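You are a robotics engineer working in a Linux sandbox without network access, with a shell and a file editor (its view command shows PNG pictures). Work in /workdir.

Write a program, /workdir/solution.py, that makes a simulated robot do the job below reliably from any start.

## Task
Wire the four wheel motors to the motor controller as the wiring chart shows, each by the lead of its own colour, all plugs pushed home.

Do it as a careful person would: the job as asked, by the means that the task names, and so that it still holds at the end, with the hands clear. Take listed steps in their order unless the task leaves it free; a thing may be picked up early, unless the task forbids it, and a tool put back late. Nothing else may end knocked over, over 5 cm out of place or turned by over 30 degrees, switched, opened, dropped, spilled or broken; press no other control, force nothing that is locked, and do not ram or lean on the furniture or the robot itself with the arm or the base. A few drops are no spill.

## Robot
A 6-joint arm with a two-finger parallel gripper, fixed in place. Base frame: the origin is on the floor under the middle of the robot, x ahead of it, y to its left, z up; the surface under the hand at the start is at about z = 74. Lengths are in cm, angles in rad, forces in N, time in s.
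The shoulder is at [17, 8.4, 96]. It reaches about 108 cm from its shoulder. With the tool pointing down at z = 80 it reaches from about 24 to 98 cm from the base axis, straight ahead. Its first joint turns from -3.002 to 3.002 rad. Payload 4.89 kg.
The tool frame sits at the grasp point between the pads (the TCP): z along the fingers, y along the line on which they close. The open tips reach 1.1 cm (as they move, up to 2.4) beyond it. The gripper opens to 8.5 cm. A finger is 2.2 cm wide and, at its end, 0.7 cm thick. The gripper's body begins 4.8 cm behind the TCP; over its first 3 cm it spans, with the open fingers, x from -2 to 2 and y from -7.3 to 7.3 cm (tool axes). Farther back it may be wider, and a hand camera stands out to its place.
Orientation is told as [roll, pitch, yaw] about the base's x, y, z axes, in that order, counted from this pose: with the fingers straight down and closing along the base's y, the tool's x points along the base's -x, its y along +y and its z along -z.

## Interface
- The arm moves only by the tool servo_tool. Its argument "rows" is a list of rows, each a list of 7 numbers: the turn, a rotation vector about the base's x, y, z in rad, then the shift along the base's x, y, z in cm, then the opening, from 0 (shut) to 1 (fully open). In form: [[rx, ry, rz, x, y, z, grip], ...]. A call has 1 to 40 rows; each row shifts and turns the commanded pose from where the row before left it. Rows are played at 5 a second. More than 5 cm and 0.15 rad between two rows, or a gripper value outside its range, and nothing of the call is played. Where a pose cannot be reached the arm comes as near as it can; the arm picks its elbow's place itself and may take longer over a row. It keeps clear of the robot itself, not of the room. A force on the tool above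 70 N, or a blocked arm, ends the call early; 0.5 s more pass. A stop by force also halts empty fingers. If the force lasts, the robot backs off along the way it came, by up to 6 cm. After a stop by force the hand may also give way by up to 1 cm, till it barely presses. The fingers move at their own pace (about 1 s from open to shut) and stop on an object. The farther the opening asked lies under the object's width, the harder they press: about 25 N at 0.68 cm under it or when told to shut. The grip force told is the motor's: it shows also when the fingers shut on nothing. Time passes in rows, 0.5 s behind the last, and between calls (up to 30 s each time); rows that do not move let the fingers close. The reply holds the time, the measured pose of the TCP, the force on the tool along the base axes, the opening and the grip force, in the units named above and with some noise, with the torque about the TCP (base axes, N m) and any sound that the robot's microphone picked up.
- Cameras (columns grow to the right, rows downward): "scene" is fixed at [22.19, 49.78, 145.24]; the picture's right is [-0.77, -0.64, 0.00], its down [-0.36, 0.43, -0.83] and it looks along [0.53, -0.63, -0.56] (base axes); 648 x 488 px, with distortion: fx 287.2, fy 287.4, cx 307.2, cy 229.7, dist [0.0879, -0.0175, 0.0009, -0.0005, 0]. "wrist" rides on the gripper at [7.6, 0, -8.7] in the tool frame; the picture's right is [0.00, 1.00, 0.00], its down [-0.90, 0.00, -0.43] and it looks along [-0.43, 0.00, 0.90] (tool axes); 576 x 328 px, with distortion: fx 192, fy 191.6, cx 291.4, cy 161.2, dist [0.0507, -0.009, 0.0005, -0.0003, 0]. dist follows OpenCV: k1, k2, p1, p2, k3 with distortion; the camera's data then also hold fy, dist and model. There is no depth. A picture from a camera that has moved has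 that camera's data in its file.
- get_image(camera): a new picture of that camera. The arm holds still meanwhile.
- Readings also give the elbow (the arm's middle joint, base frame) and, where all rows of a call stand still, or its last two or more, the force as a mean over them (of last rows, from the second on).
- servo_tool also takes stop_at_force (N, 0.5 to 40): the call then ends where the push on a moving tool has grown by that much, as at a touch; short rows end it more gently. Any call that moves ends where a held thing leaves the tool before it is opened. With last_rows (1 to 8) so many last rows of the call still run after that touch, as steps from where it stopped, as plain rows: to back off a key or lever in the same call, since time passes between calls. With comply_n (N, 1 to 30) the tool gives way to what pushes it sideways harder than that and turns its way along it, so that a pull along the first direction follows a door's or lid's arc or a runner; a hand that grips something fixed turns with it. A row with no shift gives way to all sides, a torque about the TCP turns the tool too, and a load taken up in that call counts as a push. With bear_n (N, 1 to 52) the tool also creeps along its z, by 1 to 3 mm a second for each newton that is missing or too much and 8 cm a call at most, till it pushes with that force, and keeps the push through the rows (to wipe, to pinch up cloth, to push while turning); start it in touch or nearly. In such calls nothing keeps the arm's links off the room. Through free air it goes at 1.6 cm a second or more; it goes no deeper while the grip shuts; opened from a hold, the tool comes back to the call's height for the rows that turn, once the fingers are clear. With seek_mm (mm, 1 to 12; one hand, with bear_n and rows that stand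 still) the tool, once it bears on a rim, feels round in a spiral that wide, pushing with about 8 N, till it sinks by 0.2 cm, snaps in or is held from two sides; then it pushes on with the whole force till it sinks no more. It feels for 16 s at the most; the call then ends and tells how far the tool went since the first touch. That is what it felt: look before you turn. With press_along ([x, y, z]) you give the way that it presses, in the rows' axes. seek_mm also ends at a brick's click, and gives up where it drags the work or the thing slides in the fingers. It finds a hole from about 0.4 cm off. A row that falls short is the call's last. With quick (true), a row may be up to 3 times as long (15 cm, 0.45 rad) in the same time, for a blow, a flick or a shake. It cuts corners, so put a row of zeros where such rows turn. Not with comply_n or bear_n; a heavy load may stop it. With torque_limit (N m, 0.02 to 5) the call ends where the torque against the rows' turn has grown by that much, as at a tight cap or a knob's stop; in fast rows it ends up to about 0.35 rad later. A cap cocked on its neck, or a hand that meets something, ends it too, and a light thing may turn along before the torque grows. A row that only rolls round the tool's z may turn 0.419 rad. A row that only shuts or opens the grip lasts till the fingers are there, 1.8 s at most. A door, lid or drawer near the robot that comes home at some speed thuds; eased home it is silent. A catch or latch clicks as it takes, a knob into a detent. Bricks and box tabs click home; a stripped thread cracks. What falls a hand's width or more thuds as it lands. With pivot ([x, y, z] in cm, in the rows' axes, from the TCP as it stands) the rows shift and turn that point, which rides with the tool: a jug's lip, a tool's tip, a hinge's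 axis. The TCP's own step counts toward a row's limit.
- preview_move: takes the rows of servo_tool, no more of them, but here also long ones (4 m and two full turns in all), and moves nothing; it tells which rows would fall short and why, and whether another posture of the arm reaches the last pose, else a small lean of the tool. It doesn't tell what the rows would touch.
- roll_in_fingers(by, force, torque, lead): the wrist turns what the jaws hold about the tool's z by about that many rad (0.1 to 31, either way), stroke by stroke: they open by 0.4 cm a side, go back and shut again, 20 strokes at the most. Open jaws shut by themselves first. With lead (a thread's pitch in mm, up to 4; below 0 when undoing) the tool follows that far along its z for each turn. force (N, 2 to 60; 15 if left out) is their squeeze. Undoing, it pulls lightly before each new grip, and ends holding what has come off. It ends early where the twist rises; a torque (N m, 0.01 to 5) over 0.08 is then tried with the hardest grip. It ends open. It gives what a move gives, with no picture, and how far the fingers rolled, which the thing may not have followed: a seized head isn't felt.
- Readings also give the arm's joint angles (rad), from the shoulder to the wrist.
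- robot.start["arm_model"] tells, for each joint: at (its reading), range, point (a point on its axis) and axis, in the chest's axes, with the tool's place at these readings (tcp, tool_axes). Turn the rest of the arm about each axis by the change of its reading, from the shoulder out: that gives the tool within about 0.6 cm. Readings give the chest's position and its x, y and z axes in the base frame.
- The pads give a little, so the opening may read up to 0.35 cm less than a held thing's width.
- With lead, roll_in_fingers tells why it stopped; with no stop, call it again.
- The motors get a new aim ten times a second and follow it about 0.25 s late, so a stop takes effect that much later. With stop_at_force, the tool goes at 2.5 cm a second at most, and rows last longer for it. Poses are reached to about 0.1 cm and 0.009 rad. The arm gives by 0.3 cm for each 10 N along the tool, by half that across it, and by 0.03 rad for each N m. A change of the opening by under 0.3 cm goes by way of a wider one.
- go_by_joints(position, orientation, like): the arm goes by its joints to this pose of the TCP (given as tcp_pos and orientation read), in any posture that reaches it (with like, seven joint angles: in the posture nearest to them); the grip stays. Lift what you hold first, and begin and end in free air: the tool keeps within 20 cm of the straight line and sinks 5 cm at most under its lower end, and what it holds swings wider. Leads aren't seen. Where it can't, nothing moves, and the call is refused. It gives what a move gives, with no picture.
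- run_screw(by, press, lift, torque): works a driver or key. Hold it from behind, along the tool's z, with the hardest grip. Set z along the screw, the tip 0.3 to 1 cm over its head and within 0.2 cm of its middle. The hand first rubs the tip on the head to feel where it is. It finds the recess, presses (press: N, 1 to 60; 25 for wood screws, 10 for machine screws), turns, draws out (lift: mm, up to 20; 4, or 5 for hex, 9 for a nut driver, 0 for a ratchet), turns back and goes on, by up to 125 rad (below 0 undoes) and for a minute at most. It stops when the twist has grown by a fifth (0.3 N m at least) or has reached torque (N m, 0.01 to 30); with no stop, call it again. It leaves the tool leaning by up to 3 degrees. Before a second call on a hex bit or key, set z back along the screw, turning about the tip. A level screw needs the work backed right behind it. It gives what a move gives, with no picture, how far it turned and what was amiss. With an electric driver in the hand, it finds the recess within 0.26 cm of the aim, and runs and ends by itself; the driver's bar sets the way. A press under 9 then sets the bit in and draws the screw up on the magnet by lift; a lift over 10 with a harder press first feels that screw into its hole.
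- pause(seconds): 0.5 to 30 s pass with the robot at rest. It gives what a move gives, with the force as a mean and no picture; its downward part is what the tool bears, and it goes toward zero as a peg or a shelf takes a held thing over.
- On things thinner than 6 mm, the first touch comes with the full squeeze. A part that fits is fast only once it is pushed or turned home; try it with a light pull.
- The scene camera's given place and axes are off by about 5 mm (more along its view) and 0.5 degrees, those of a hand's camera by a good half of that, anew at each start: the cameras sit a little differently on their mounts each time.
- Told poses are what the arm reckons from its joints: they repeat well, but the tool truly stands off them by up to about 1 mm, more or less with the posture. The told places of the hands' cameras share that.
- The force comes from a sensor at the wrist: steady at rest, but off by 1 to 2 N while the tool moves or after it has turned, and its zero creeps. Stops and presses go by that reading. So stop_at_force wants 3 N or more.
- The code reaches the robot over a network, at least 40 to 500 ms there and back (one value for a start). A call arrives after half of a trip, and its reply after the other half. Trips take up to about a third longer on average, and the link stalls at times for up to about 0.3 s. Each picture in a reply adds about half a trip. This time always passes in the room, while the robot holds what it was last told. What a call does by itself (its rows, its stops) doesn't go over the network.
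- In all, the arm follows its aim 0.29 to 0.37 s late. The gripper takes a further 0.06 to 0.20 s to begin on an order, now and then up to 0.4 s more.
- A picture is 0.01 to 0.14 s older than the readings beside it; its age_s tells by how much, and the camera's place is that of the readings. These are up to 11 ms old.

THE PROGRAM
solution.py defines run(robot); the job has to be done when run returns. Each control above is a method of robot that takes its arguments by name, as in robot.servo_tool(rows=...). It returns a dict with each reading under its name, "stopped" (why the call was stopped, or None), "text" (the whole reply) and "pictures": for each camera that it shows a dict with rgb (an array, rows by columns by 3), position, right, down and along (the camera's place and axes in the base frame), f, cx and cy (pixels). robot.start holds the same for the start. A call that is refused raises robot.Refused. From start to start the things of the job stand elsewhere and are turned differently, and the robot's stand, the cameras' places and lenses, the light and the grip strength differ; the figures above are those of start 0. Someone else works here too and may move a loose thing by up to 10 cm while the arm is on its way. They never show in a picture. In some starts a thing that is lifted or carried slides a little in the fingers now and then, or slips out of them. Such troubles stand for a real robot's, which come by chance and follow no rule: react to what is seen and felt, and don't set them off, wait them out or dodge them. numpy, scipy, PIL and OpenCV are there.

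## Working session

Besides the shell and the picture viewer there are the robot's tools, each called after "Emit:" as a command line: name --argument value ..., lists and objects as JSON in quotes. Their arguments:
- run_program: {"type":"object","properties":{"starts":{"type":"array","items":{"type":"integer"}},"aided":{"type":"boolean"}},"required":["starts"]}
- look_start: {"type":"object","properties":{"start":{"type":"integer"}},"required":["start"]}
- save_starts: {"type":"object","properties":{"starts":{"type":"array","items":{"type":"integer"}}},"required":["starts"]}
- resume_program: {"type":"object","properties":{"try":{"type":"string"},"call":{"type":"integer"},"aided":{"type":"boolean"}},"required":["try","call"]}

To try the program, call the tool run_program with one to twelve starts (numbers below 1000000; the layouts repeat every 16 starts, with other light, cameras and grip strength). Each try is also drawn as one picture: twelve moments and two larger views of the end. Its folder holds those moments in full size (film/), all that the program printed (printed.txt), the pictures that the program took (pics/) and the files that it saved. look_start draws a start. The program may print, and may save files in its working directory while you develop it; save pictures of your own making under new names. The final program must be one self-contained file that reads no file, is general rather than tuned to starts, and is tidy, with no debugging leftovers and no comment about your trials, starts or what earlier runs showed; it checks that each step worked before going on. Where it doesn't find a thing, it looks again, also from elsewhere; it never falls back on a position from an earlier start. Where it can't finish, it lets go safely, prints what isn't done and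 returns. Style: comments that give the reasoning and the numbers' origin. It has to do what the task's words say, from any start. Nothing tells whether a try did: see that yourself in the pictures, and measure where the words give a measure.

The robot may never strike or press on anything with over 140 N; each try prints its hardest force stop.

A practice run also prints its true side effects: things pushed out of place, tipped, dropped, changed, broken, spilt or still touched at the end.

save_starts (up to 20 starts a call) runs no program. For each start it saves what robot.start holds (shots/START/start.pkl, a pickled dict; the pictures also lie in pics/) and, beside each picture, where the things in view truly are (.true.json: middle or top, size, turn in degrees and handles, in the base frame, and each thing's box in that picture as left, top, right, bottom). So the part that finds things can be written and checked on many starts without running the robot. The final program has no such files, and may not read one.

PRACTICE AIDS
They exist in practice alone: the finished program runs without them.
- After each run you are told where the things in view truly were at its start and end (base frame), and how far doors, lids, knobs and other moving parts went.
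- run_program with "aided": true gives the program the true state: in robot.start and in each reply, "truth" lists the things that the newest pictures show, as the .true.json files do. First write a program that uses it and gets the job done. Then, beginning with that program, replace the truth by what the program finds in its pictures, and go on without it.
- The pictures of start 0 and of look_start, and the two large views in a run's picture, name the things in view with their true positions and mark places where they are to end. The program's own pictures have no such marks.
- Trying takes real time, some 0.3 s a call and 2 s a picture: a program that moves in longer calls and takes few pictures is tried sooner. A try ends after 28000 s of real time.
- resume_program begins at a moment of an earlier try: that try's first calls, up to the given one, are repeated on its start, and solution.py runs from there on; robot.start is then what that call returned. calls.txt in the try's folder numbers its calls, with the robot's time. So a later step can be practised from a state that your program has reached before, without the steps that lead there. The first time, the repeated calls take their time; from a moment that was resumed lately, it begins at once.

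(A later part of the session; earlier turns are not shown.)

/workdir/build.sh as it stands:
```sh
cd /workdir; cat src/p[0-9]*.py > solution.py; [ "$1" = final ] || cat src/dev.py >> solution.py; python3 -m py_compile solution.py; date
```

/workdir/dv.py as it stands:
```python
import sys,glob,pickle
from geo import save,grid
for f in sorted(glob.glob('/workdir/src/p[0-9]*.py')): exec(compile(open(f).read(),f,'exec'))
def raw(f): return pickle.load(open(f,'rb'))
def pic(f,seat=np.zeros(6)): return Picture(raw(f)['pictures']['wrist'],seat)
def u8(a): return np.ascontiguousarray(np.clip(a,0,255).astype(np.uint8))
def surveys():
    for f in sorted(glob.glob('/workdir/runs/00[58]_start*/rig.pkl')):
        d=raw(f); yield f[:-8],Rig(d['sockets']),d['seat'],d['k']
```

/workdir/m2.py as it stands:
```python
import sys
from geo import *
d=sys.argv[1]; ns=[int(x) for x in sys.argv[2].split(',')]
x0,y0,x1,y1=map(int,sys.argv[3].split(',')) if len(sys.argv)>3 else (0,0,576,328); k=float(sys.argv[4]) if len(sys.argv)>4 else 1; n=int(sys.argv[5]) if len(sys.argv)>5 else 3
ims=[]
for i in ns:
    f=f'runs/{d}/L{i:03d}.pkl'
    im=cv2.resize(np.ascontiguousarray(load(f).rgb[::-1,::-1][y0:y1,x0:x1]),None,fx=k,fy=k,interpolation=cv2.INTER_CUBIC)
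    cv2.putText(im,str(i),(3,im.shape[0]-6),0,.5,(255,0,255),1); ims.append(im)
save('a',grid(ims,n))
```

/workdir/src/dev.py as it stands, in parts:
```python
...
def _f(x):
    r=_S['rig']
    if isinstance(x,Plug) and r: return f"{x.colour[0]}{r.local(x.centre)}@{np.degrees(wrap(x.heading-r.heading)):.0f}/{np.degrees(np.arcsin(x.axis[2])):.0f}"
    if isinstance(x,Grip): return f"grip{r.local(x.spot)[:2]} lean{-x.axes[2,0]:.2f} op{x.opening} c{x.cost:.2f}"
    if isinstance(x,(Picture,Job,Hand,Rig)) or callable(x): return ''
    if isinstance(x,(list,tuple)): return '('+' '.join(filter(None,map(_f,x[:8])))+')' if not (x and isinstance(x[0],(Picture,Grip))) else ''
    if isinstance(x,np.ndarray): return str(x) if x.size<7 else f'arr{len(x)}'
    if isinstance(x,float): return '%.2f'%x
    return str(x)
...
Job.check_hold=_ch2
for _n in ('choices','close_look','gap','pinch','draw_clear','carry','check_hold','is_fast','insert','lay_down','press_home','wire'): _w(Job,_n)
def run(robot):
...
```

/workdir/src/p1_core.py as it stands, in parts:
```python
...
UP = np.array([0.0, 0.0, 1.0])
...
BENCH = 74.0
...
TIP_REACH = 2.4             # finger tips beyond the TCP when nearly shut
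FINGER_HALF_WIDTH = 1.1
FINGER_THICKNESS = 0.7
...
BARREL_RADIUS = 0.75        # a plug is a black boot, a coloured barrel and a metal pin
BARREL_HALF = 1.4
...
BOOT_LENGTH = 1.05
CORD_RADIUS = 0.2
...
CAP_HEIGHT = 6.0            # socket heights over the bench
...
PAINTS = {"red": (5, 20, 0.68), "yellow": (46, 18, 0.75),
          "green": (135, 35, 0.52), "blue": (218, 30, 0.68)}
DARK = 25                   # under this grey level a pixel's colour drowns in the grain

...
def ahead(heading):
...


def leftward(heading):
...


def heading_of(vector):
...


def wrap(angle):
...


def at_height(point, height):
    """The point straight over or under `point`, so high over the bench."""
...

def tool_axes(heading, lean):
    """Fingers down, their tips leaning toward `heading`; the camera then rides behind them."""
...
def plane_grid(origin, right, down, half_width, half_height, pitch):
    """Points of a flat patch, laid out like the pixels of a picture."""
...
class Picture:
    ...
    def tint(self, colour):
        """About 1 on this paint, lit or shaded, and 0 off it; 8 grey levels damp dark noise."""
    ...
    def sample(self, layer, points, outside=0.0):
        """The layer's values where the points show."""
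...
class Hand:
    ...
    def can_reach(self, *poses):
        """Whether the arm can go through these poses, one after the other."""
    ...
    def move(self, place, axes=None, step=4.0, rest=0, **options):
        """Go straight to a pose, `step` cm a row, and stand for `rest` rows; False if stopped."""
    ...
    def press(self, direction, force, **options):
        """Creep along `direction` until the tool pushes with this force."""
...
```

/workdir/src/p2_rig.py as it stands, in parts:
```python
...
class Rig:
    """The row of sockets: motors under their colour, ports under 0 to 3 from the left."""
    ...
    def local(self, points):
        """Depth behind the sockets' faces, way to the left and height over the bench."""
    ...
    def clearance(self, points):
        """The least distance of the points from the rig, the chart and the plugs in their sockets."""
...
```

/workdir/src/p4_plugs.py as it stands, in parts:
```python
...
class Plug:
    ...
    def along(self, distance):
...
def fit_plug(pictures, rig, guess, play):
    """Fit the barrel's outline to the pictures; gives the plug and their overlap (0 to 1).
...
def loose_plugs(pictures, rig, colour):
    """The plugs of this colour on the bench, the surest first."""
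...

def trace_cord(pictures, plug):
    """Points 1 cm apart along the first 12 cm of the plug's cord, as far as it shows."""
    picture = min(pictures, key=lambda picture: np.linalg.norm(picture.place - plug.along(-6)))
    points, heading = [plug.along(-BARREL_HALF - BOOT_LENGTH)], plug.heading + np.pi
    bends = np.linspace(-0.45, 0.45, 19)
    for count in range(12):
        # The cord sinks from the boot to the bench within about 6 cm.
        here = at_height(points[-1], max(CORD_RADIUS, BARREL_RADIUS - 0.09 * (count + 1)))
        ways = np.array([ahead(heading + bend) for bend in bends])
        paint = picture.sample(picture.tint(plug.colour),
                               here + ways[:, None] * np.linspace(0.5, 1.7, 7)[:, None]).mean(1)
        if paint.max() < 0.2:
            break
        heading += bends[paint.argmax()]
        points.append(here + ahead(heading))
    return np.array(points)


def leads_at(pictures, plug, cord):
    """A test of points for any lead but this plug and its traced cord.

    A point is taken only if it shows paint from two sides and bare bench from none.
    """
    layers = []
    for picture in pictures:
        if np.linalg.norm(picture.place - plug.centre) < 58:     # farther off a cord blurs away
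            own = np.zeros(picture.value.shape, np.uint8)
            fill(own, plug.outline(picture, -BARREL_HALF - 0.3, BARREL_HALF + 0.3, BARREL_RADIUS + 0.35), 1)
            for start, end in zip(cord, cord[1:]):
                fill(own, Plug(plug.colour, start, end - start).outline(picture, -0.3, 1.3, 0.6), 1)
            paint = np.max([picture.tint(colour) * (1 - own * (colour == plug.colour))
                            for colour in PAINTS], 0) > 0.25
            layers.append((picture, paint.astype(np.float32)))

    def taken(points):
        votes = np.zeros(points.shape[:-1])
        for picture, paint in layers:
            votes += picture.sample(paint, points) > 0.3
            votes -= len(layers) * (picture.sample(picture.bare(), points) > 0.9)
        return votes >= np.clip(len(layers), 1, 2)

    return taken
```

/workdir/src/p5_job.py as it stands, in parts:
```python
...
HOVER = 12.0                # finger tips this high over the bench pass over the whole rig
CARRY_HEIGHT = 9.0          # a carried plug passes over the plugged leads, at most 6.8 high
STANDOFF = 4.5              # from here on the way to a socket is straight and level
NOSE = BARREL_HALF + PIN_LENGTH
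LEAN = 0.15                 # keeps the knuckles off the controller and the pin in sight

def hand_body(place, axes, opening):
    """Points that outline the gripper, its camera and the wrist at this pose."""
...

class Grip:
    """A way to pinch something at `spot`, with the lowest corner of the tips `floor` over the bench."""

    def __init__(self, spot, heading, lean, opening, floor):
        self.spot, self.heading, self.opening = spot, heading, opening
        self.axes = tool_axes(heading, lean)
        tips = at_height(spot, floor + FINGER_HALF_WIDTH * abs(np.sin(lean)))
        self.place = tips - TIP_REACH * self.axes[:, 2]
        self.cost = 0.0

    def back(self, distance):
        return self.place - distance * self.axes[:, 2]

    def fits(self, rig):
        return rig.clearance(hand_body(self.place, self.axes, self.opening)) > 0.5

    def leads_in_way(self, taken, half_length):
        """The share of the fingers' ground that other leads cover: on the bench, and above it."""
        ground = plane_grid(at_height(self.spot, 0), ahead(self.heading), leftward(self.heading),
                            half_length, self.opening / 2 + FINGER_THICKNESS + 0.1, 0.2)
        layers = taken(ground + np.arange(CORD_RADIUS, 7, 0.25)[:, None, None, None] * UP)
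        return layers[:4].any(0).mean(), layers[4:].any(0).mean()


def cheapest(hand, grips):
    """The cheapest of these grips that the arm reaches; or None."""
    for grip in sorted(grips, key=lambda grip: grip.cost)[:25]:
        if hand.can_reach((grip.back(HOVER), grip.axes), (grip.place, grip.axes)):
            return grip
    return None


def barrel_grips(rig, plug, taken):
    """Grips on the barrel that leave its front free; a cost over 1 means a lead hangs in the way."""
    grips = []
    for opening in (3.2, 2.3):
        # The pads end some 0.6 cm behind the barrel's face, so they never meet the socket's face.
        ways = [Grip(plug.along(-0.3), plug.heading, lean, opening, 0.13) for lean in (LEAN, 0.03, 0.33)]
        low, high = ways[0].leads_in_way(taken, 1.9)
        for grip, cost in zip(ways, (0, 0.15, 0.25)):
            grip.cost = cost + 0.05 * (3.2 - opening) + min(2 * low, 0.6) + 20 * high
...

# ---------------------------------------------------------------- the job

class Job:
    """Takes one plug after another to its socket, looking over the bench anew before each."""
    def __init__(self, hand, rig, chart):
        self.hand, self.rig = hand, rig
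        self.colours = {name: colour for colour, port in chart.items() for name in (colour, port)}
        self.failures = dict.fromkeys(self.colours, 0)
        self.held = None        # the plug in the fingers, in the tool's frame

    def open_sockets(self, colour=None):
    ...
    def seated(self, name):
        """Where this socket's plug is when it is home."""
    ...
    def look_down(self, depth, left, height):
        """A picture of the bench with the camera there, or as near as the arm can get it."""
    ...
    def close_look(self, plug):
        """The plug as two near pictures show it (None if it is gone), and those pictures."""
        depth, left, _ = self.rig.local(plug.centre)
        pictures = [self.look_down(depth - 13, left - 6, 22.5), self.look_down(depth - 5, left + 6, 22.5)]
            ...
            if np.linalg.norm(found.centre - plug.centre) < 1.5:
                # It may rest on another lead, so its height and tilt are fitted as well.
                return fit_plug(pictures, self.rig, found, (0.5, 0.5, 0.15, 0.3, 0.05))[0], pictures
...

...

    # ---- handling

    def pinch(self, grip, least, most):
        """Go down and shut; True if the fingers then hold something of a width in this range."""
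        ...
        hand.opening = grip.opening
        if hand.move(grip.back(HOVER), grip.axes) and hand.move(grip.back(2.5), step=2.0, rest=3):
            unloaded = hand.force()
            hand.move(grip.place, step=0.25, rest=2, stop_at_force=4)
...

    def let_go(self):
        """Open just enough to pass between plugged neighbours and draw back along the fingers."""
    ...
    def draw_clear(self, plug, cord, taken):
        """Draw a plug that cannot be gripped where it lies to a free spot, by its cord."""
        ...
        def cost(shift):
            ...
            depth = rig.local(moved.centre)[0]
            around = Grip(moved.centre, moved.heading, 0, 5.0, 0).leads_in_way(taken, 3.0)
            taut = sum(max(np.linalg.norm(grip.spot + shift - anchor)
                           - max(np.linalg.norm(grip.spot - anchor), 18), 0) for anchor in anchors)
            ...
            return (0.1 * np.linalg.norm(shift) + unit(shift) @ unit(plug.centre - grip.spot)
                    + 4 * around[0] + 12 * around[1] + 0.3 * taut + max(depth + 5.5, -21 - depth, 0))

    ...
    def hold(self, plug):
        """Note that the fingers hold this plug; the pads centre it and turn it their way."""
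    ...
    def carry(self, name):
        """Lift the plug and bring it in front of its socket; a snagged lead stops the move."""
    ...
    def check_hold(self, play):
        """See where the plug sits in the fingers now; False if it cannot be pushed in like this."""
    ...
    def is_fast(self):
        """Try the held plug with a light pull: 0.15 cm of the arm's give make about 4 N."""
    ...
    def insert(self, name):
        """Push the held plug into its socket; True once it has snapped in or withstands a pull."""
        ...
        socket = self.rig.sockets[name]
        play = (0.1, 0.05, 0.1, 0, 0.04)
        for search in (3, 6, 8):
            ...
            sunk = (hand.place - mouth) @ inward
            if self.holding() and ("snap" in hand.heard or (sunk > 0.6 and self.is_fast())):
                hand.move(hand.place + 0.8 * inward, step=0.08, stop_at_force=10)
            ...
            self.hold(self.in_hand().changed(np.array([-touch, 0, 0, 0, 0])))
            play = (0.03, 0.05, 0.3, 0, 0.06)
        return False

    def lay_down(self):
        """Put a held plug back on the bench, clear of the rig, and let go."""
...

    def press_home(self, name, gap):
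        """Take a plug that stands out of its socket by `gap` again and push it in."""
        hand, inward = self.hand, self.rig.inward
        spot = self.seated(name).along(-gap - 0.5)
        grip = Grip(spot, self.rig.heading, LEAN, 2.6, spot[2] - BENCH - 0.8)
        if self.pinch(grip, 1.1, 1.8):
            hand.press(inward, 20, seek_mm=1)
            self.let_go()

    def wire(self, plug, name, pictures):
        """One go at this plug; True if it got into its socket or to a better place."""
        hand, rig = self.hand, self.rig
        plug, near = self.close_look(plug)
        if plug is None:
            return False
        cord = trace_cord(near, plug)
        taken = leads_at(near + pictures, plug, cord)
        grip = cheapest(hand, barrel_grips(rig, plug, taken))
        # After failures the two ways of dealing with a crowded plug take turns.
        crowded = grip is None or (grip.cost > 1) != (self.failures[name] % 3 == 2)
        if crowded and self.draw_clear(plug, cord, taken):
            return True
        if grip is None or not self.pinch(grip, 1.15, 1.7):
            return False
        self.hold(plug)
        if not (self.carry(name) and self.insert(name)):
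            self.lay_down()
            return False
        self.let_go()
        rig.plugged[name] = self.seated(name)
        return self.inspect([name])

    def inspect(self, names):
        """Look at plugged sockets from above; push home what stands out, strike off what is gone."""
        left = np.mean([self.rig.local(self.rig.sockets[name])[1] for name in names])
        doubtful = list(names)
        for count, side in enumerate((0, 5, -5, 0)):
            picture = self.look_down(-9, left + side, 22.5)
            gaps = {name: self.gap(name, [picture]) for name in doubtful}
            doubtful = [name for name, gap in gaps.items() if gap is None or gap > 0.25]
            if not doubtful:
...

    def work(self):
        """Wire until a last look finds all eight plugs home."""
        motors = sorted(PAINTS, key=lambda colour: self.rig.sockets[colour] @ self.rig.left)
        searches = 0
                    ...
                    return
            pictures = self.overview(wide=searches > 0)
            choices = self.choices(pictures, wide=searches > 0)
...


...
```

```bash
cd /workdir && python3 - <<'E'
s=open('src/p1_core.py').read()
s=s.replace("DARK = 25 ","DARK = 20 ")
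open('src/p1_core.py','w').write(s)

s=open('src/p4_plugs.py').read()
old=s[s.index('def trace_cord'):s.index('def leads_at')]
new='''def trace_cord(pictures, plug):
    """Points 1 cm apart along the first 12 cm of the plug's cord, as far as it shows."""
    # What another lead hides in the nearest picture mostly shows in the second nearest.
    pictures = sorted(pictures, key=lambda picture: np.linalg.norm(picture.place - plug.along(-6)))[:2]
    points, heading = [plug.along(-BARREL_HALF - BOOT_LENGTH)], plug.heading + np.pi
    bends = np.linspace(-0.45, 0.45, 19)
    for count in range(12):
        # The cord sinks from the boot to the bench within about 6 cm.
        here = at_height(points[-1], max(CORD_RADIUS, BARREL_RADIUS - 0.09 * (count + 1)))
        ways = np.array([ahead(heading + bend) for bend in bends])
        probes = here + ways[:, None] * np.linspace(0.5, 1.7, 7)[:, None]
        paint = sum(weight * picture.sample(picture.tint(plug.colour), probes).mean(1)
                    for picture, weight in zip(pictures, (1, 0.6)))
        if paint.max() < 0.25:
            break
        heading += bends[paint.argmax()]
        points.append(here + ahead(heading))
    return np.array(points)


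'''
s=s.replace(old,new)
open('src/p4_plugs.py','w').write(s)

s=open('src/p5_job.py').read()
def rep(a,b,new):
    global s
    i=s.index(a); j=s.index(b,i); s=s[:i]+new+s[j:]
rep('class Grip:','# ---------------------------------------------------------------- the job','''class Grip:
    """A way to pinch something at `spot`, with the lowest corner of the tips `floor` over the bench."""

    def __init__(self, spot, heading, lean, opening, floor, cost=0.0, entry=np.zeros(3)):
        self.spot, self.opening, self.cost, self.entry = spot, opening, cost, entry
        self.axes = tool_axes(heading, lean)
        tips = at_height(spot, floor + FINGER_HALF_WIDTH * abs(np.sin(lean)))
        self.place = tips - TIP_REACH * self.axes[:, 2]

    def way_in(self):
        """Down beside the spot by `entry`, across (which pushes a hanging lead aside), and down."""
        hover, over = (self.place - distance * self.axes[:, 2] for distance in (HOVER, SWEEP))
        across = [over + self.entry, over] if self.entry.any() else [over]
        return [hover + self.entry, *across, self.place]

    def fits(self, rig):
        return all(rig.clearance(hand_body(place, self.axes, self.opening)) > 0.5
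                   for place in self.way_in()[1:])


def cover(taken, spot, heading, half_length, opening, low, high):
    """The share of the fingers' ground at `spot` that has other leads between these heights."""
    ground = plane_grid(at_height(spot, 0), ahead(heading), leftward(heading),
                        half_length, opening / 2 + FINGER_THICKNESS + 0.1, 0.2)
    return taken(ground + np.arange(low, high, 0.25)[:, None, None, None] * UP).any(0).mean()


def entries(taken, spot, heading, opening):
    """Offsets at which the fingers may come down to `spot`, each with a cost for hanging leads."""
    def cost(entry):
        return 0.08 * np.linalg.norm(entry) + 20 * cover(taken, spot + entry, heading, 1.9, opening,
                                                         SWEEP + 0.4, CAP_HEIGHT + 1)

    straight = cost(np.zeros(3)), np.zeros(3)
    if straight[0] < 0.15:
        return [straight]
    sides = [length * ahead(heading + turn) for length in (2, 3.5) for turn in np.arange(8) * np.pi / 4]
    return [straight] + sorted(((cost(side), side) for side in sides), key=lambda pair: pair[0])[:3]


def cheapest(hand, grips):
    """The cheapest of these grips that the arm reaches; or None."""
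    for grip in sorted(grips, key=lambda grip: grip.cost)[:25]:
        if hand.can_reach(*((place, grip.axes) for place in grip.way_in())):
            return grip
    return None


def barrel_grips(rig, plug, taken):
    """Grips on the barrel that leave its front free; a cost over 1 means a lead is in the way."""
    # The pads end some 0.6 cm behind the barrel's face, so they never meet the socket's face.
    spot, grips = plug.along(-0.3), []
    for opening in (3.2, 2.3):
        # The tips may stand on a cord that lies flat, but not on one that lies over the plug.
        crowding = (min(2 * cover(taken, spot, plug.heading, 1.9, opening, CORD_RADIUS, 1.1), 0.6)
                    + 20 * cover(taken, spot, plug.heading, 1.4, opening, 1.2, SWEEP + 0.4))
        grips += [Grip(spot, plug.heading, lean, opening, 0.13,
                       0.05 * (3.2 - opening) + crowding + hanging + dislike, entry)
                  for hanging, entry in entries(taken, spot, plug.heading, opening)
                  for lean, dislike in ((LEAN, 0), (0.03, 0.15), (0.33, 0.25))]
    return [grip for grip in grips if grip.fits(rig)]


def cord_grips(rig, cord, taken):
    """Grips on the cord; the nearer to the plug, the better the plug follows."""
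    grips, opening = [], 1.7
    for index, spot in enumerate(cord[1:-1], 1):
        line = heading_of(cord[index - 1] - cord[index + 1])
        crowding = 15 * cover(taken, spot, line, 1.4, opening, CORD_RADIUS, CAP_HEIGHT + 1)
        grips += [Grip(spot, heading, lean, opening, 0.08,
                       0.1 * index + crowding + dislike + 0.2 * abs(wrap(heading - rig.heading)))
                  for heading in (line, line + np.pi) for lean, dislike in ((0.03, 0), (0.25, 0.15))]
    return [grip for grip in grips if grip.fits(rig)]


def likely_course(plug, mate):
    """Points along a lead with its plugs there: a bow that leaves both straight backward."""
    share = np.linspace(0, 1, 30)[:, None]
    return ((1 - share) ** 3 * plug.centre + 3 * share * (1 - share) ** 2 * plug.along(-20)
            + 3 * share ** 2 * (1 - share) * mate.along(-20) + share ** 3 * mate.centre)


''')
s=s.replace('''CARRY_HEIGHT = 9.0 ''','''SWEEP = 1.8                 # and this high, over a plug on the bench
CARRY_HEIGHT = 9.0 ''')
s=s.replace('''        self.held = None        # the plug in the fingers, in the tool's frame
''','''        self.home_gaps = {}     # socket -> what `gap` read when its plug was surely home
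        self.held = None        # the plug in the fingers, in the tool's frame
''')
rep('                # It may rest on another lead','    # ---- handling','''                return fit_plug(pictures, self.rig, found, (0.5, 0.5, 0, 0.3, 0))[0], pictures
        return None, pictures

    def gap(self, name):
        """How far the plug stands out of this socket, seen from above; None if it does not show."""
        home = self.seated(name)
        for side in (0, 5, -5):
            picture = self.look_down(-9, self.rig.local(home.centre)[1] + side, 22.5)
            plug, overlap = fit_plug([picture], self.rig, home, (0.5, 0.05, 0.03, 0.03, 0.02))
            if overlap > 0.5:
                return (home.centre - plug.centre) @ home.axis
        return None

    def choices(self, pictures, wide):
        """Each loose plug with its socket and a cost; the cheapest is to be taken first."""
        rig, found = self.rig, []
        loose = {colour: loose_plugs(pictures, rig, colour)[:len(self.open_sockets(colour))]
                 for colour in PAINTS if self.open_sockets(colour)}
        for colour, plugs in loose.items():
            names = sorted(self.open_sockets(colour), key=lambda name: rig.sockets[name] @ rig.left)
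            if len(plugs) < len(names) and not wide:
                continue
            # Left plug to left socket, so that the lead is not twisted into a loop.
            plugs.sort(key=lambda plug: plug.centre @ rig.left)
            if len(plugs) == 1:
                names.sort(key=lambda name: np.linalg.norm(rig.sockets[name] - plugs[0].centre))
            mates = [mate for mate in rig.plugged.values() if mate.colour == colour] or plugs[::-1]
            others = [other for group in loose.values() for other in group if other.colour != colour]
            for plug, mate, name in zip(plugs, mates, names):
                grips = barrel_grips(rig, plug, leads_at(pictures, plug, trace_cord(pictures, plug)))
                course = likely_course(self.seated(name), mate)
                buried = sum(max(7 - np.linalg.norm((course - other.centre)[:, :2], axis=1).min(), 0)
                             for other in others)
                stretch = np.linalg.norm(rig.sockets[name] - mate.centre) - np.linalg.norm(plug.centre - mate.centre)
                # Leads will gather in front of the controller, so plugs that lie there go first.
                # One under another lead waits, as does one whose lead would come to hang over a
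                # loose plug or would drag its own other end far along.
                cost = (np.linalg.norm(plug.centre - rig.origin) + 25 * self.failures[name]
                        + 30 * min([grip.cost for grip in grips] + [2 if grips else 0])
                        + 5 * buried + (2 * max(stretch - 8, 0) if len(plugs) == 2 else 0))
                found.append((cost, plug, name))
        return sorted(found, key=lambda choice: choice[0])

''')
rep('        if hand.move(grip.back(HOVER), grip.axes)','            unloaded','''        hover, *between, _ = grip.way_in()
        if hand.move(hover, grip.axes) and all(hand.move(place, step=1.5, rest=3) for place in between):
''')
s=s.replace('''            around = Grip(moved.centre, moved.heading, 0, 5.0, 0).leads_in_way(taken, 3.0)
''','''            crowding = sum(weight * cover(taken, moved.centre, moved.heading, 3.0, 5.0, low, high)
                           for weight, low, high in ((4, CORD_RADIUS, 1.1), (12, 1.2, CAP_HEIGHT + 1)))
''').replace("+ 4 * around[0] + 12 * around[1] +","+ crowding +")
s=s.replace("play = (0.1, 0.05, 0.1, 0, 0.04)","play = (0, 0.05, 0.1, 0, 0.04)").replace("play = (0.03, 0.05, 0.3, 0, 0.06)","play = (0, 0.05, 0.3, 0, 0.06)")
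s=s.replace("(sunk > 0.6 and self.is_fast())","(sunk > 0.4 and self.is_fast())")
rep('    def press_home','    def work','''    def press_home(self, name, gap):
        """Take a plug that stands out by `gap` again and push it in; False if none is there."""
        spot = self.seated(name).along(-gap - 0.5)
        if not self.pinch(Grip(spot, self.rig.heading, LEAN, 2.6, spot[2] - BENCH - 0.8), 1.1, 1.8):
            return False
        self.hand.press(self.rig.inward, 20, seek_mm=1)
        self.let_go()
        return True

    def secure(self, name, limit):
        """Push the plug on until it stands out by less than `limit`; strike it off if it is gone."""
        for _ in range(3):
            gap = self.gap(name)
            if gap is not None and gap < limit:
                self.home_gaps.setdefault(name, gap)
                return True
            self.home_gaps.pop(name, None)
            self.hand.heard = ""
            if not self.press_home(name, 0.2 if gap is None else gap):
                if gap is None:
                    del self.rig.plugged[name]
                return False
            limit = SEEN_HOME if "snap" in self.hand.heard else 0.15
        return False

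    def wire(self, plug, name, pictures):
        """One go at this plug; True if it got into its socket or to a better place."""
        hand, rig = self.hand, self.rig
        plug, near = self.close_look(plug)
        if plug is None:
            return False
        cord = trace_cord(near, plug)
        taken = leads_at(near + pictures, plug, cord)
        grip = cheapest(hand, barrel_grips(rig, plug, taken))
        # After failures the two ways of dealing with a crowded plug take turns.
        crowded = grip is None or (grip.cost > 1) != (self.failures[name] % 3 == 2)
        if crowded and self.draw_clear(plug, cord, taken):
            return True
        if grip is None or not self.pinch(grip, 1.15, 1.7):
            return False
        # While the plug still lies on the bench, a picture tells where it sits lengthwise.
        self.hold(plug)
        if not (self.check_hold((0.5, 0.05, 0, 0, 0.02)) and self.carry(name) and self.insert(name)):
            self.lay_down()
            return False
        self.let_go()
        rig.plugged[name] = self.seated(name)
        # Without a snap the pin has jammed under a side load; a fresh grip is free of that.
        return self.secure(name, SEEN_HOME if "snap" in hand.heard else -np.inf)

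''')
s=s.replace('''LEAN = 0.15 ''','''SEEN_HOME = 0.25            # a plug that is home seems to stand out by up to 0.1
LEAN = 0.15 ''')
rep('        motors = sorted(PAINTS, key','            pictures = self.overview','''        row = sorted(self.colours, key=lambda name: self.rig.sockets[name] @ self.rig.left)
        searches = 0
        for _ in range(30):
            if not self.open_sockets():
                # A tug on a lead may have drawn a plug a little way out. From the same place as
                # before, even 0.06 cm of that shows.
                if all([self.secure(name, self.home_gaps.get(name, -np.inf) + 0.06) for name in row]):
                    return
                continue
''')
open('src/p5_job.py','w').write(s)
s=open('src/dev.py').read()
s=s.replace("op{x.opening} c{x.cost:.2f}","op{x.opening} c{x.cost:.2f} e{np.linalg.norm(x.entry):.1f}")
s=s.replace("'press_home','wire')","'press_home','secure','wire')").replace("[11:70]","[11:70].replace('it sank and bears again, or is held from two sides','sank')")
open('src/dev.py','w').write(s)
E
sh build.sh; cat > t7.py <<'E'
from dv import *
import time
np.set_printoptions(precision=1,suppress=True,linewidth=200)
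chart={'red': 2, 'yellow': 0, 'green': 1, 'blue': 3}
d='runs/009_start12'; R=raw(d+'/rig.pkl'); rig=Rig(R['sockets']); job=Job(None,rig,chart)
P=lambda *n:[pic(f'{d}/L{i:03d}.pkl',R['seat']) for i in n]
t=time.time(); print([(round(c),p.colour,n) for c,p,n in job.choices(P(15,16,17),False)],time.time()-t)
for n in job.colours:
    if n!='yellow': rig.plugged[n]=job.seated(n)
near=P(75,76); p=loose_plugs(near,rig,'yellow')[0]; cord=trace_cord(near,p); print(len(cord))
t=time.time(); tk=leads_at(near+P(72,73,74),p,cord)
for g in sorted(barrel_grips(rig,p,tk),key=lambda g:g.cost)[:4]: print(g.cost,g.opening,rig.local(rig.origin+g.entry))
print(time.time()-t, sorted(round(g.cost,1) for g in cord_grips(rig,cord,tk))[:3])
E
python3 t7.py
```

```text
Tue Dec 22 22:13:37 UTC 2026
[(12, 'red', 2), (13, 'blue', 3), (34, 'green', 'green'), (36, 'red', 'red'), (40, 'yellow', 'yellow'), (49, 'green', 1), (68, 'yellow', 0), (69, 'blue', 'blue')] 1.461838722229004
13
1.3452631578947367 3.2 [-2.2  2.7  0. ]
1.3452631578947367 3.2 [0.4 3.5 0. ]
1.4952631578947366 3.2 [-2.2  2.7  0. ]
1.4952631578947366 3.2 [0.4 3.5 0. ]
0.3314242362976074 [np.float64(5.6), np.float64(5.8), np.float64(5.8)]
```

Emit:
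run_program --starts '[18,19,20,21,22,23,24,25,26,27,29,30]' --aided true

```text
start 18: the program ran to its end; ended at 856 s after 408 calls; force stops 0; side effects: none; picture: runs/010_start18/film.png
truly, at the start (base frame, cm): red motor lead middle [60.0, -13.5, 74.3]; red plug middle [78.6, -14.5, 74.7], turned -144.0 degrees; red plug middle [55.0, -31.4, 74.7], turned -144.0 degrees; yellow motor lead middle [55.3, -10.1, 74.4]; yellow plug middle [67.9, -10.6, 74.8], turned -141.0 degrees; yellow plug middle [53.1, -22.5, 74.8], turned -142.0 degrees; green motor lead middle [25.8, -63.2, 74.3]; green plug middle [30.3, -75.0, 74.7], turned -111.0 degrees; green plug middle [37.0, -57.2, 74.7], turned -111.0 degrees; blue motor lead middle [17.5, -42.0, 74.2]; blue plug middle [17.5, -60.6, 74.7], turned -129.0 degrees; blue plug middle [35.6, -38.1, 74.7], turned -129.0 degrees
truly, at the end (base frame, cm): red motor lead middle [56.2, -19.9, 76.4]; red plug middle [74.8, -15.4, 80.1], turned -136.0 degrees; red plug middle [51.4, -38.9, 79.5], turned -137.0 degrees; yellow motor lead middle [55.4, -22.0, 78.4]; yellow plug middle [65.7, -24.6, 80.1], turned -137.0 degrees; yellow plug middle [57.7, -32.6, 79.6], turned -135.0 degrees; green motor lead middle [41.8, -37.4, 78.9]; green plug middle [54.5, -35.8, 79.6], turned 44.0 degrees; green plug middle [40.2, -50.1, 80.1], turned 46.0 degrees; blue motor lead middle [31.4, -42.3, 76.5]; blue plug middle [31.0, -59.3, 80.0], turned -135.0 degrees; blue plug middle [48.1, -42.1, 79.5], turned -135.0 degrees
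All eight plugs are home.
cpu 93 pics 102 draw_clear+@52 pinch@78 press_home@78 secure@78 wire@78

start 19: the program ran to its end; ended at 809 s after 411 calls; force stops 0; side effects: none; picture: runs/010_start19/film.png
truly, at the start (base frame, cm): red motor lead middle [47.9, -15.4, 73.7]; red plug middle [65.9, -19.6, 74.7], turned -154.0 degrees; red plug middle [39.9, -32.0, 74.7], turned -154.0 degrees; yellow motor lead middle [62.7, -16.6, 74.3]; yellow plug middle [75.2, -18.1, 74.7], turned -146.0 degrees; yellow plug middle [59.5, -28.8, 74.7], turned -146.0 degrees; green motor lead middle [21.1, -52.4, 74.3]; green plug middle [14.2, -63.0, 74.7], turned -164.0 degrees; green plug middle [32.5, -57.9, 74.7], turned -164.0 degrees; blue motor lead middle [15.1, -50.1, 74.0]; blue plug middle [19.8, -68.1, 74.7], turned -114.0 degrees; blue plug middle [31.7, -41.7, 74.7], turned -114.0 degrees
truly, at the end (base frame, cm): red motor lead middle [51.4, -32.1, 76.4]; red plug middle [71.3, -26.1, 80.1], turned -135.0 degrees; red plug middle [47.8, -49.6, 79.5], turned -135.0 degrees; yellow motor lead middle [51.8, -33.4, 76.9]; yellow plug middle [62.1, -35.2, 80.1], turned -135.0 degrees; yellow plug middle [54.2, -43.2, 79.5], turned -135.0 degrees; green motor lead middle [37.6, -48.6, 79.1]; green plug middle [36.7, -60.7, 80.0], turned -135.0 degrees; green plug middle [51.0, -46.4, 79.5], turned -134.0 degrees; blue motor lead middle [31.4, -52.2, 78.3]; blue plug middle [27.4, -69.9, 80.0], turned -134.0 degrees; blue plug middle [44.6, -52.8, 79.5], turned -135.0 degrees
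All eight plugs are home.
cpu 91 pics 100 pinch@82 press_home@82 secure@82 wire@82 press_home+@92 press_home+@97

start 20: the program ran to its end; ended at 929 s after 525 calls; force stops 0; side effects: none; picture: runs/010_start20/film.png
truly, at the start (base frame, cm): red motor lead middle [58.8, -24.8, 74.3]; red plug middle [77.4, -24.2, 74.7], turned -140.0 degrees; red plug middle [55.3, -43.0, 74.7], turned -140.0 degrees; yellow motor lead middle [63.4, -28.5, 74.3]; yellow plug middle [75.7, -31.3, 74.7], turned -151.0 degrees; yellow plug middle [59.1, -40.4, 74.7], turned -151.0 degrees; green motor lead middle [25.0, -61.0, 74.3]; green plug middle [29.5, -72.8, 74.7], turned -111.0 degrees; green plug middle [36.2, -55.0, 74.7], turned -111.0 degrees; blue motor lead middle [21.2, -55.2, 74.3]; blue plug middle [21.6, -73.8, 74.7], turned -128.0 degrees; blue plug middle [39.3, -50.9, 74.7], turned -128.0 degrees
truly, at the end (base frame, cm): red motor lead middle [52.4, -37.7, 76.4]; red plug middle [71.3, -33.1, 80.1], turned -135.0 degrees; red plug middle [47.8, -56.6, 79.6], turned -135.0 degrees; yellow motor lead middle [51.7, -40.0, 78.4]; yellow plug middle [62.1, -42.3, 80.1], turned -135.0 degrees; yellow plug middle [54.1, -50.3, 79.6], turned -135.0 degrees; green motor lead middle [38.4, -55.0, 78.3]; green plug middle [36.6, -67.8, 80.0], turned -135.0 degrees; green plug middle [51.0, -53.5, 79.6], turned -135.0 degrees; blue motor lead middle [27.8, -60.0, 76.6]; blue plug middle [27.5, -77.0, 80.0], turned -135.0 degrees; blue plug middle [44.6, -59.8, 79.6], turned -137.0 degrees
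All eight plugs are home.
cpu 108 pics 122 draw_clear+@31 press_home+@39 draw_clear+@45 draw_clear+@50 press_home+@58 draw_clear+@88 draw_clear+@93 draw_clear+@106

start 21: the program ran to its end; ended at 64 s after 56 calls; force stops 0; side effects: none; picture: runs/010_start21/film.png
truly, at the start (base frame, cm): red motor lead middle [56.8, -5.6, 73.2]; red plug middle [74.8, -2.1, 74.7], turned -130.0 degrees; red plug middle [56.3, -23.9, 74.7], turned -130.0 degrees; yellow motor lead middle [77.9, -13.2, 74.3]; yellow plug middle [90.5, -12.2, 74.7], turned -134.0 degrees; yellow plug middle [77.2, -25.8, 74.7], turned -134.0 degrees; green motor lead middle [24.2, -42.1, 74.3]; green plug middle [26.2, -54.1, 74.7], turned -117.0 degrees; green plug middle [36.7, -38.6, 74.7], turned -120.0 degrees; blue motor lead middle [24.7, -39.2, 73.7]; blue plug middle [42.1, -45.8, 74.7], turned -159.0 degrees
truly, at the end (base frame, cm): red motor lead middle [56.8, -5.6, 73.2]; red plug middle [74.8, -2.1, 74.7], turned -130.0 degrees; red plug middle [56.3, -23.9, 74.7], turned -130.0 degrees; yellow motor lead middle [77.9, -13.2, 74.3]; yellow plug middle [90.5, -12.2, 74.7], turned -134.0 degrees; yellow plug middle [77.2, -25.8, 74.7], turned -134.0 degrees; green motor lead middle [24.2, -42.1, 74.3]; green plug middle [26.2, -54.1, 74.7], turned -117.0 degrees; green plug middle [36.7, -38.6, 74.7], turned -120.0 degrees; blue motor lead middle [24.7, -39.2, 73.7]; blue plug middle [42.1, -45.8, 74.7], turned -159.0 degrees; cache leaflet middle [44.0, -65.2, 54.3], turned -135.0 degrees
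Not done: these sockets could not be measured: [0, 1, 2, 3]. Sockets without their plug: all
cpu 2 pics 26

start 22: the program ran to its end; ended at 701 s after 422 calls; force stops 0; side effects: none; picture: runs/010_start22/film.png
truly, at the start (base frame, cm): red motor lead middle [52.3, -11.4, 74.3]; red plug middle [70.8, -13.3, 74.7], turned -147.0 degrees; red plug middle [46.5, -29.0, 74.7], turned -147.0 degrees; yellow motor lead middle [52.7, -19.7, 74.3]; yellow plug middle [64.1, -14.3, 74.7], turned -114.0 degrees; yellow plug middle [56.5, -31.7, 74.7], turned -114.0 degrees; green motor lead middle [21.3, -35.0, 74.2]; green plug middle [20.9, -47.6, 74.8], turned -133.0 degrees; green plug middle [33.9, -33.8, 74.7], turned -133.0 degrees; blue motor lead middle [25.3, -46.5, 74.3]; blue plug middle [30.0, -65.2, 74.7], turned -116.0 degrees; blue plug middle [42.9, -39.3, 74.7], turned -116.0 degrees
truly, at the end (base frame, cm): red motor lead middle [56.0, -20.1, 76.4]; red plug middle [74.8, -15.4, 80.1], turned -135.0 degrees; red plug middle [51.3, -38.9, 79.6], turned -135.0 degrees; yellow motor lead middle [55.4, -22.1, 78.4]; yellow plug middle [65.7, -24.6, 80.1], turned -136.0 degrees; yellow plug middle [57.7, -32.6, 79.5], turned -135.0 degrees; green motor lead middle [41.9, -37.1, 78.5]; green plug middle [40.2, -50.1, 80.0], turned -135.0 degrees; green plug middle [54.6, -35.8, 79.5], turned -136.0 degrees; blue motor lead middle [31.6, -41.1, 76.7]; blue plug middle [31.0, -59.3, 80.1], turned -137.0 degrees; blue plug middle [48.2, -42.2, 79.5], turned -135.0 degrees
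All eight plugs are home.
cpu 94 pics 102 draw_clear+@67 draw_clear+@72 draw_clear+@85 press_home+@93

start 23: the program ran to its end; ended at 81 s after 56 calls; force stops 0; side effects: none; picture: runs/010_start23/film.png
truly, at the start (base frame, cm): red motor lead middle [55.6, -5.3, 74.3]; red plug middle [73.9, -1.8, 74.7], turned -130.0 degrees; red plug middle [55.0, -23.9, 74.7], turned -130.0 degrees; yellow motor lead middle [66.3, -8.8, 74.3]; yellow plug middle [78.9, -7.7, 74.7], turned -134.0 degrees; yellow plug middle [65.8, -21.5, 74.7], turned -134.0 degrees; green motor lead middle [34.1, -35.5, 74.3]; green plug middle [25.9, -45.1, 74.7], turned -172.0 degrees; green plug middle [44.7, -42.4, 74.7], turned -172.0 degrees; blue motor lead middle [16.9, -45.9, 74.3]; blue plug middle [20.3, -64.2, 74.7], turned -118.0 degrees; blue plug middle [34.0, -38.8, 74.8], turned -118.0 degrees
truly, at the end (base frame, cm): red motor lead middle [55.6, -5.3, 74.3]; red plug middle [55.0, -23.9, 74.7], turned -130.0 degrees; yellow plug middle [78.9, -7.7, 74.7], turned -134.0 degrees; green motor lead middle [34.1, -35.5, 74.3]; green plug middle [25.9, -45.1, 74.7], turned -172.0 degrees; green plug middle [44.7, -42.4, 74.7], turned -172.0 degrees; blue motor lead middle [16.9, -45.9, 74.3]; blue plug middle [20.3, -64.2, 74.7], turned -118.0 degrees; blue plug middle [34.0, -38.8, 74.8], turned -118.0 degrees
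Not done: these sockets could not be measured: [0, 1, 2, 3]. Sockets without their plug: all
cpu 3 pics 26

start 24: the program ran to its end; ended at 834 s after 423 calls; force stops 0; side effects: none; picture: runs/010_start24/film.png
truly, at the start (base frame, cm): red motor lead middle [58.3, -16.9, 72.9]; red plug middle [74.8, -8.7, 74.7], turned -116.0 degrees; red plug middle [62.5, -34.7, 74.8], turned -116.0 degrees; yellow motor lead middle [60.6, -30.2, 74.3]; yellow plug middle [70.5, -22.4, 74.7], turned -101.0 degrees; yellow plug middle [67.0, -41.1, 74.7], turned -101.0 degrees; green motor lead middle [29.5, -74.5, 74.3]; green plug middle [34.3, -86.2, 74.7], turned -109.0 degrees; green plug middle [40.4, -68.2, 74.7], turned -109.0 degrees; blue motor lead middle [36.2, -60.3, 74.3]; blue plug middle [30.4, -77.9, 74.8], turned -148.0 degrees; blue plug middle [54.7, -62.3, 74.7], turned -147.0 degrees
truly, at the end (base frame, cm): red motor lead middle [63.2, -34.2, 76.6]; red plug middle [81.9, -29.6, 80.1], turned -135.0 degrees; red plug middle [58.4, -53.1, 79.6], turned -135.0 degrees; yellow motor lead middle [62.6, -36.1, 77.6]; yellow plug middle [72.7, -38.8, 80.0], turned -135.0 degrees; yellow plug middle [64.8, -46.7, 79.5], turned -138.0 degrees; green motor lead middle [50.2, -52.8, 78.7]; green plug middle [47.3, -64.2, 80.0], turned -138.0 degrees; green plug middle [61.6, -50.0, 79.5], turned 46.0 degrees; blue motor lead middle [44.5, -55.5, 77.3]; blue plug middle [38.1, -73.4, 80.0], turned -136.0 degrees; blue plug middle [55.2, -56.3, 79.5], turned -135.0 degrees
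All eight plugs are home.
cpu 100 pics 106 draw_clear+@21 press_home+@29 draw_clear+@90

start 25: the simulator could not run this start; take another

start 26: the program ran to its end; ended at 901 s after 521 calls; force stops 0; side effects: none; picture: runs/010_start26/film.png
truly, at the start (base frame, cm): red motor lead middle [65.5, -32.1, 74.3]; red plug middle [84.1, -32.9, 74.7], turned -141.0 degrees; red plug middle [60.8, -50.2, 74.7], turned -143.0 degrees; yellow motor lead middle [57.0, -33.3, 74.4]; yellow plug middle [67.1, -40.8, 74.7], turned -175.0 degrees; yellow plug middle [48.3, -42.6, 74.7], turned -176.0 degrees; green motor lead middle [22.7, -50.1, 74.3]; green plug middle [19.9, -62.4, 74.7], turned -144.0 degrees; green plug middle [35.3, -51.3, 74.7], turned -144.0 degrees; blue motor lead middle [21.9, -66.8, 74.3]; blue plug middle [22.7, -85.1, 74.7], turned -130.0 degrees; blue plug middle [41.4, -62.9, 74.7], turned -130.0 degrees
truly, at the end (base frame, cm): red motor lead middle [52.6, -37.4, 76.8]; red plug middle [71.3, -33.1, 80.0], turned -135.0 degrees; red plug middle [47.8, -56.7, 79.5], turned -135.0 degrees; yellow motor lead middle [52.2, -39.7, 77.3]; yellow plug middle [62.1, -42.3, 80.1], turned -134.0 degrees; yellow plug middle [54.2, -50.3, 79.5], turned -135.0 degrees; green motor lead middle [38.2, -55.0, 78.4]; green plug middle [36.7, -67.8, 80.0], turned -135.0 degrees; green plug middle [51.0, -53.5, 79.5], turned -135.0 degrees; blue motor lead middle [26.5, -60.2, 76.6]; blue plug middle [27.4, -77.0, 80.0], turned -134.0 degrees; blue plug middle [44.6, -59.8, 79.5], turned -135.0 degrees
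All eight plugs are home.
cpu 96 pics 126 draw_clear+@28 draw_clear@41 wire@41 draw_clear+@54 draw_clear+@91 press_home+@105 pinch@109 press_home@109 secure@109

start 27: the program ran to its end; ended at 730 s after 367 calls; force stops 0; side effects: none; picture: runs/010_start27/film.png
truly, at the start (base frame, cm): red motor lead middle [41.4, -12.5, 74.3]; red plug middle [59.7, -15.9, 74.7], turned -150.0 degrees; red plug middle [34.2, -29.7, 74.7], turned -151.0 degrees; yellow motor lead middle [52.6, -11.2, 74.3]; yellow plug middle [64.9, -8.1, 74.7], turned -124.0 degrees; yellow plug middle [54.1, -23.8, 74.7], turned -125.0 degrees; green motor lead middle [8.9, -61.6, 74.3]; green plug middle [14.2, -73.1, 74.7], turned -107.0 degrees; green plug middle [19.7, -54.9, 74.7], turned -107.0 degrees; blue motor lead middle [7.7, -48.9, 74.3]; blue plug middle [9.0, -67.5, 74.8], turned -124.0 degrees; blue plug middle [25.6, -43.6, 74.7], turned -125.0 degrees
truly, at the end (base frame, cm): red motor lead middle [45.1, -24.0, 76.2]; red plug middle [64.3, -19.0, 80.0], turned -135.0 degrees; red plug middle [40.7, -42.5, 79.5], turned -135.0 degrees; yellow motor lead middle [44.8, -26.2, 77.2]; yellow plug middle [55.0, -28.2, 80.0], turned -135.0 degrees; yellow plug middle [47.1, -36.2, 79.5], turned -135.0 degrees; green motor lead middle [32.8, -41.8, 78.5]; green plug middle [29.6, -53.6, 80.0], turned -137.0 degrees; green plug middle [43.9, -39.4, 79.5], turned 46.0 degrees; blue motor lead middle [25.6, -45.5, 77.2]; blue plug middle [20.4, -62.8, 80.0], turned -136.0 degrees; blue plug middle [37.6, -45.7, 79.5], turned -135.0 degrees
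All eight plugs are home.
cpu 91 pics 90 press_home+@31 press_home+@56 press_home+@89

start 29: the program ran to its end; ended at 3224 s after 1412 calls; force stops 0; side effects: none; picture: runs/010_start29/film.png
truly, at the start (base frame, cm): red motor lead middle [63.4, -6.2, 73.2]; red plug middle [81.7, -5.3, 74.7], turned -139.0 degrees; red plug middle [60.3, -24.2, 74.7], turned -139.0 degrees; yellow motor lead middle [80.2, -15.5, 74.3]; yellow plug middle [92.9, -14.8, 74.7], turned -136.0 degrees; yellow plug middle [79.2, -28.1, 74.7], turned -136.0 degrees; green motor lead middle [32.7, -55.2, 74.3]; green plug middle [30.2, -67.6, 74.7], turned -143.0 degrees; green plug middle [45.3, -56.1, 74.7], turned -143.0 degrees; blue motor lead middle [33.3, -41.6, 74.3]; blue plug middle [32.0, -60.2, 74.8], turned -134.0 degrees; blue plug middle [51.8, -38.9, 74.7], turned -133.0 degrees
truly, at the end (base frame, cm): red motor lead middle [63.1, -27.2, 76.5]; red plug middle [81.9, -22.5, 80.1], turned -136.0 degrees; red plug middle [58.4, -46.0, 79.6], turned -135.0 degrees; yellow motor lead middle [67.9, -31.9, 79.0]; yellow plug middle [72.7, -31.7, 80.0], turned -135.0 degrees; yellow plug middle [64.8, -39.6, 79.5], turned -137.0 degrees; green motor lead middle [48.7, -44.3, 77.9]; green plug middle [47.3, -57.2, 80.0], turned -135.0 degrees; green plug middle [61.5, -42.8, 79.4], turned -138.0 degrees; blue motor lead middle [43.0, -48.3, 77.3]; blue plug middle [38.1, -66.4, 80.0], turned -135.0 degrees; blue plug middle [55.2, -49.2, 79.5], turned -135.0 degrees
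Not done: too many goes failed. Sockets without their plug: []
cpu 112 pics 293 draw_clear+@45 press_home+@69 wire@76 press_home+@94 press_home+@100 press_home+@101 press_home+@102 secure@102 press_home+@110 press_home+@111 press_home+@112 secure@112 press_home+@120 press_home+@121 press_home+@122 secure@122 press_home+@130 press_home+@131 press_home+@132 secure@132 press_home+@140 press_home+@141 press_home+@142 secure@142 press_home+@150 press_home+@151 press_home+@152 secure@152 press_home+@160 press_home+@161 press_home+@162 secure@162 press_home+@170 press_home+@171 press_home+@172 secure@172 press_home+@180 press_home+@181 press_home+@182 secure@182 press_home+@190 press_home+@191 press_home+@192 secure@192 press_home+@200 press_home+@201 press_home+@202 secure@202 press_home+@210 press_home+@211 press_home+@212 secure@212 press_home+@220 press_home+@221 press_home+@222 secure@222 press_home+@230 press_home+@231 press_home+@232 secure@232 press_home+@240 press_home+@241 press_home+@242 secure@242 press_home+@250 press_home+@251 press_home+@252 secure@252 press_home+@260 press_home+@261 press_home+@262 secure@262 press_home+@270 press_home+@271 press_home+@272 secure@272 press_home+@280 press_home+@281 press_home+@282 secure@282 press_home+@290 press_home+@291 press_home+@292 secure@292

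start 30: the program did not end by itself; ended at 526 s after 364 calls; force stops 0; side effects: none; picture: runs/010_start30/film.png
truly, at the start (base frame, cm): red motor lead middle [68.8, -8.7, 74.3]; red plug middle [87.3, -10.4, 74.7], turned -147.0 degrees; red plug middle [63.1, -26.4, 74.7], turned -147.0 degrees; yellow motor lead middle [52.0, -19.1, 74.3]; yellow plug middle [62.2, -11.6, 74.7], turned -102.0 degrees; yellow plug middle [58.2, -30.2, 74.7], turned -102.0 degrees; green motor lead middle [32.3, -43.7, 74.3]; green plug middle [36.4, -55.6, 74.7], turned -112.0 degrees; green plug middle [43.6, -38.0, 74.7], turned -112.0 degrees; blue motor lead middle [19.7, -45.1, 74.3]; blue plug middle [22.4, -63.5, 74.7], turned -120.0 degrees; blue plug middle [37.1, -38.5, 74.8], turned -121.0 degrees
truly, at the end (base frame, cm): red motor lead middle [55.1, -19.7, 75.6]; red plug middle [75.3, -9.9, 74.8], turned -101.0 degrees; red plug middle [51.4, -39.0, 79.5], turned -135.0 degrees; yellow motor lead middle [55.4, -22.6, 77.0]; yellow plug middle [65.7, -24.6, 79.9], turned -136.0 degrees; yellow plug middle [57.7, -32.6, 79.5], turned -135.0 degrees; green motor lead middle [41.7, -37.4, 78.3]; green plug middle [40.2, -50.1, 80.1], turned -136.0 degrees; green plug middle [54.5, -35.8, 79.5], turned -134.0 degrees; blue motor lead middle [31.2, -42.3, 76.6]; blue plug middle [31.0, -59.3, 80.0], turned -135.0 degrees; blue plug middle [48.1, -42.1, 79.6], turned -135.0 degrees
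```

```bash
cd /workdir; cat runs/010_start30/printed.txt | tail -20; tail -12 runs/010_start30/log.txt | cut -c1-200; tail -5 runs/010_start30/calls.txt; ls runs/010_start25 | head; ls -l --time-style=full-iso runs/010_start30/L0{00,60}.pkl runs/010_start29/L{000,290}.pkl; python3 m2.py 010_start21 2,3,4,8,14,15
```

```text
479       st [-2.33 -2.2   7.65] {'stop_at_force': 10} row 6: force [] op 1.47 
479 #81 insert (2) -> True
484 #82 gap (2) -> -0.02
484 #82 secure (2 0.25) -> True
484 #82 wire (r[-5.86 14.    0.75]@-9/0 2) -> True
493 #85 choices () -> ((37.43 r[ 0.56 37.42  0.75]@43/0 red))
498 #87 close_look (r[ 0.56 37.42  0.75]@43/0) -> (r[ 0.65 37.5   0.75]@42/0)
498 #87 cheapest (()) -> None
498 #87 cheapest () -> grip[-4.25 33.31] lean0.25 op1.7 c0.68 e0.0
508 #87 pinch (grip[-4.25 33.31] lean0.25 op1.7 c0.68 e0.0 0.04 1.00) -> True
518 #87 draw_clear (r[ 0.65 37.5   0.75]@42/0 arr13) -> True
518 #87 wire (r[ 0.56 37.42  0.75]@43/0 red) -> True
360 523.2 s servo_tool
361 523.2 s get_image
362 523.4 s preview_move
363 526.3 s servo_tool
364 526.4 s get_image
H021.pkl
H022.pkl
H034.pkl
H035.pkl
H042.pkl
H043.pkl
H050.pkl
H051.pkl
H058.pkl
H059.pkl
-rw-r--r-- 1 agent agent 569320 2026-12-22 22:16:51.024986200 +0000 runs/010_start29/L000.pkl
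-rw-r--r-- 1 agent agent 569447 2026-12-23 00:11:04.054741715 +0000 runs/010_start29/L290.pkl
-rw-r--r-- 1 agent agent 569320 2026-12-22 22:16:02.102202938 +0000 runs/010_start30/L000.pkl
-rw-r--r-- 1 agent agent 569320 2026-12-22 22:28:13.940468229 +0000 runs/010_start30/L060.pkl
```

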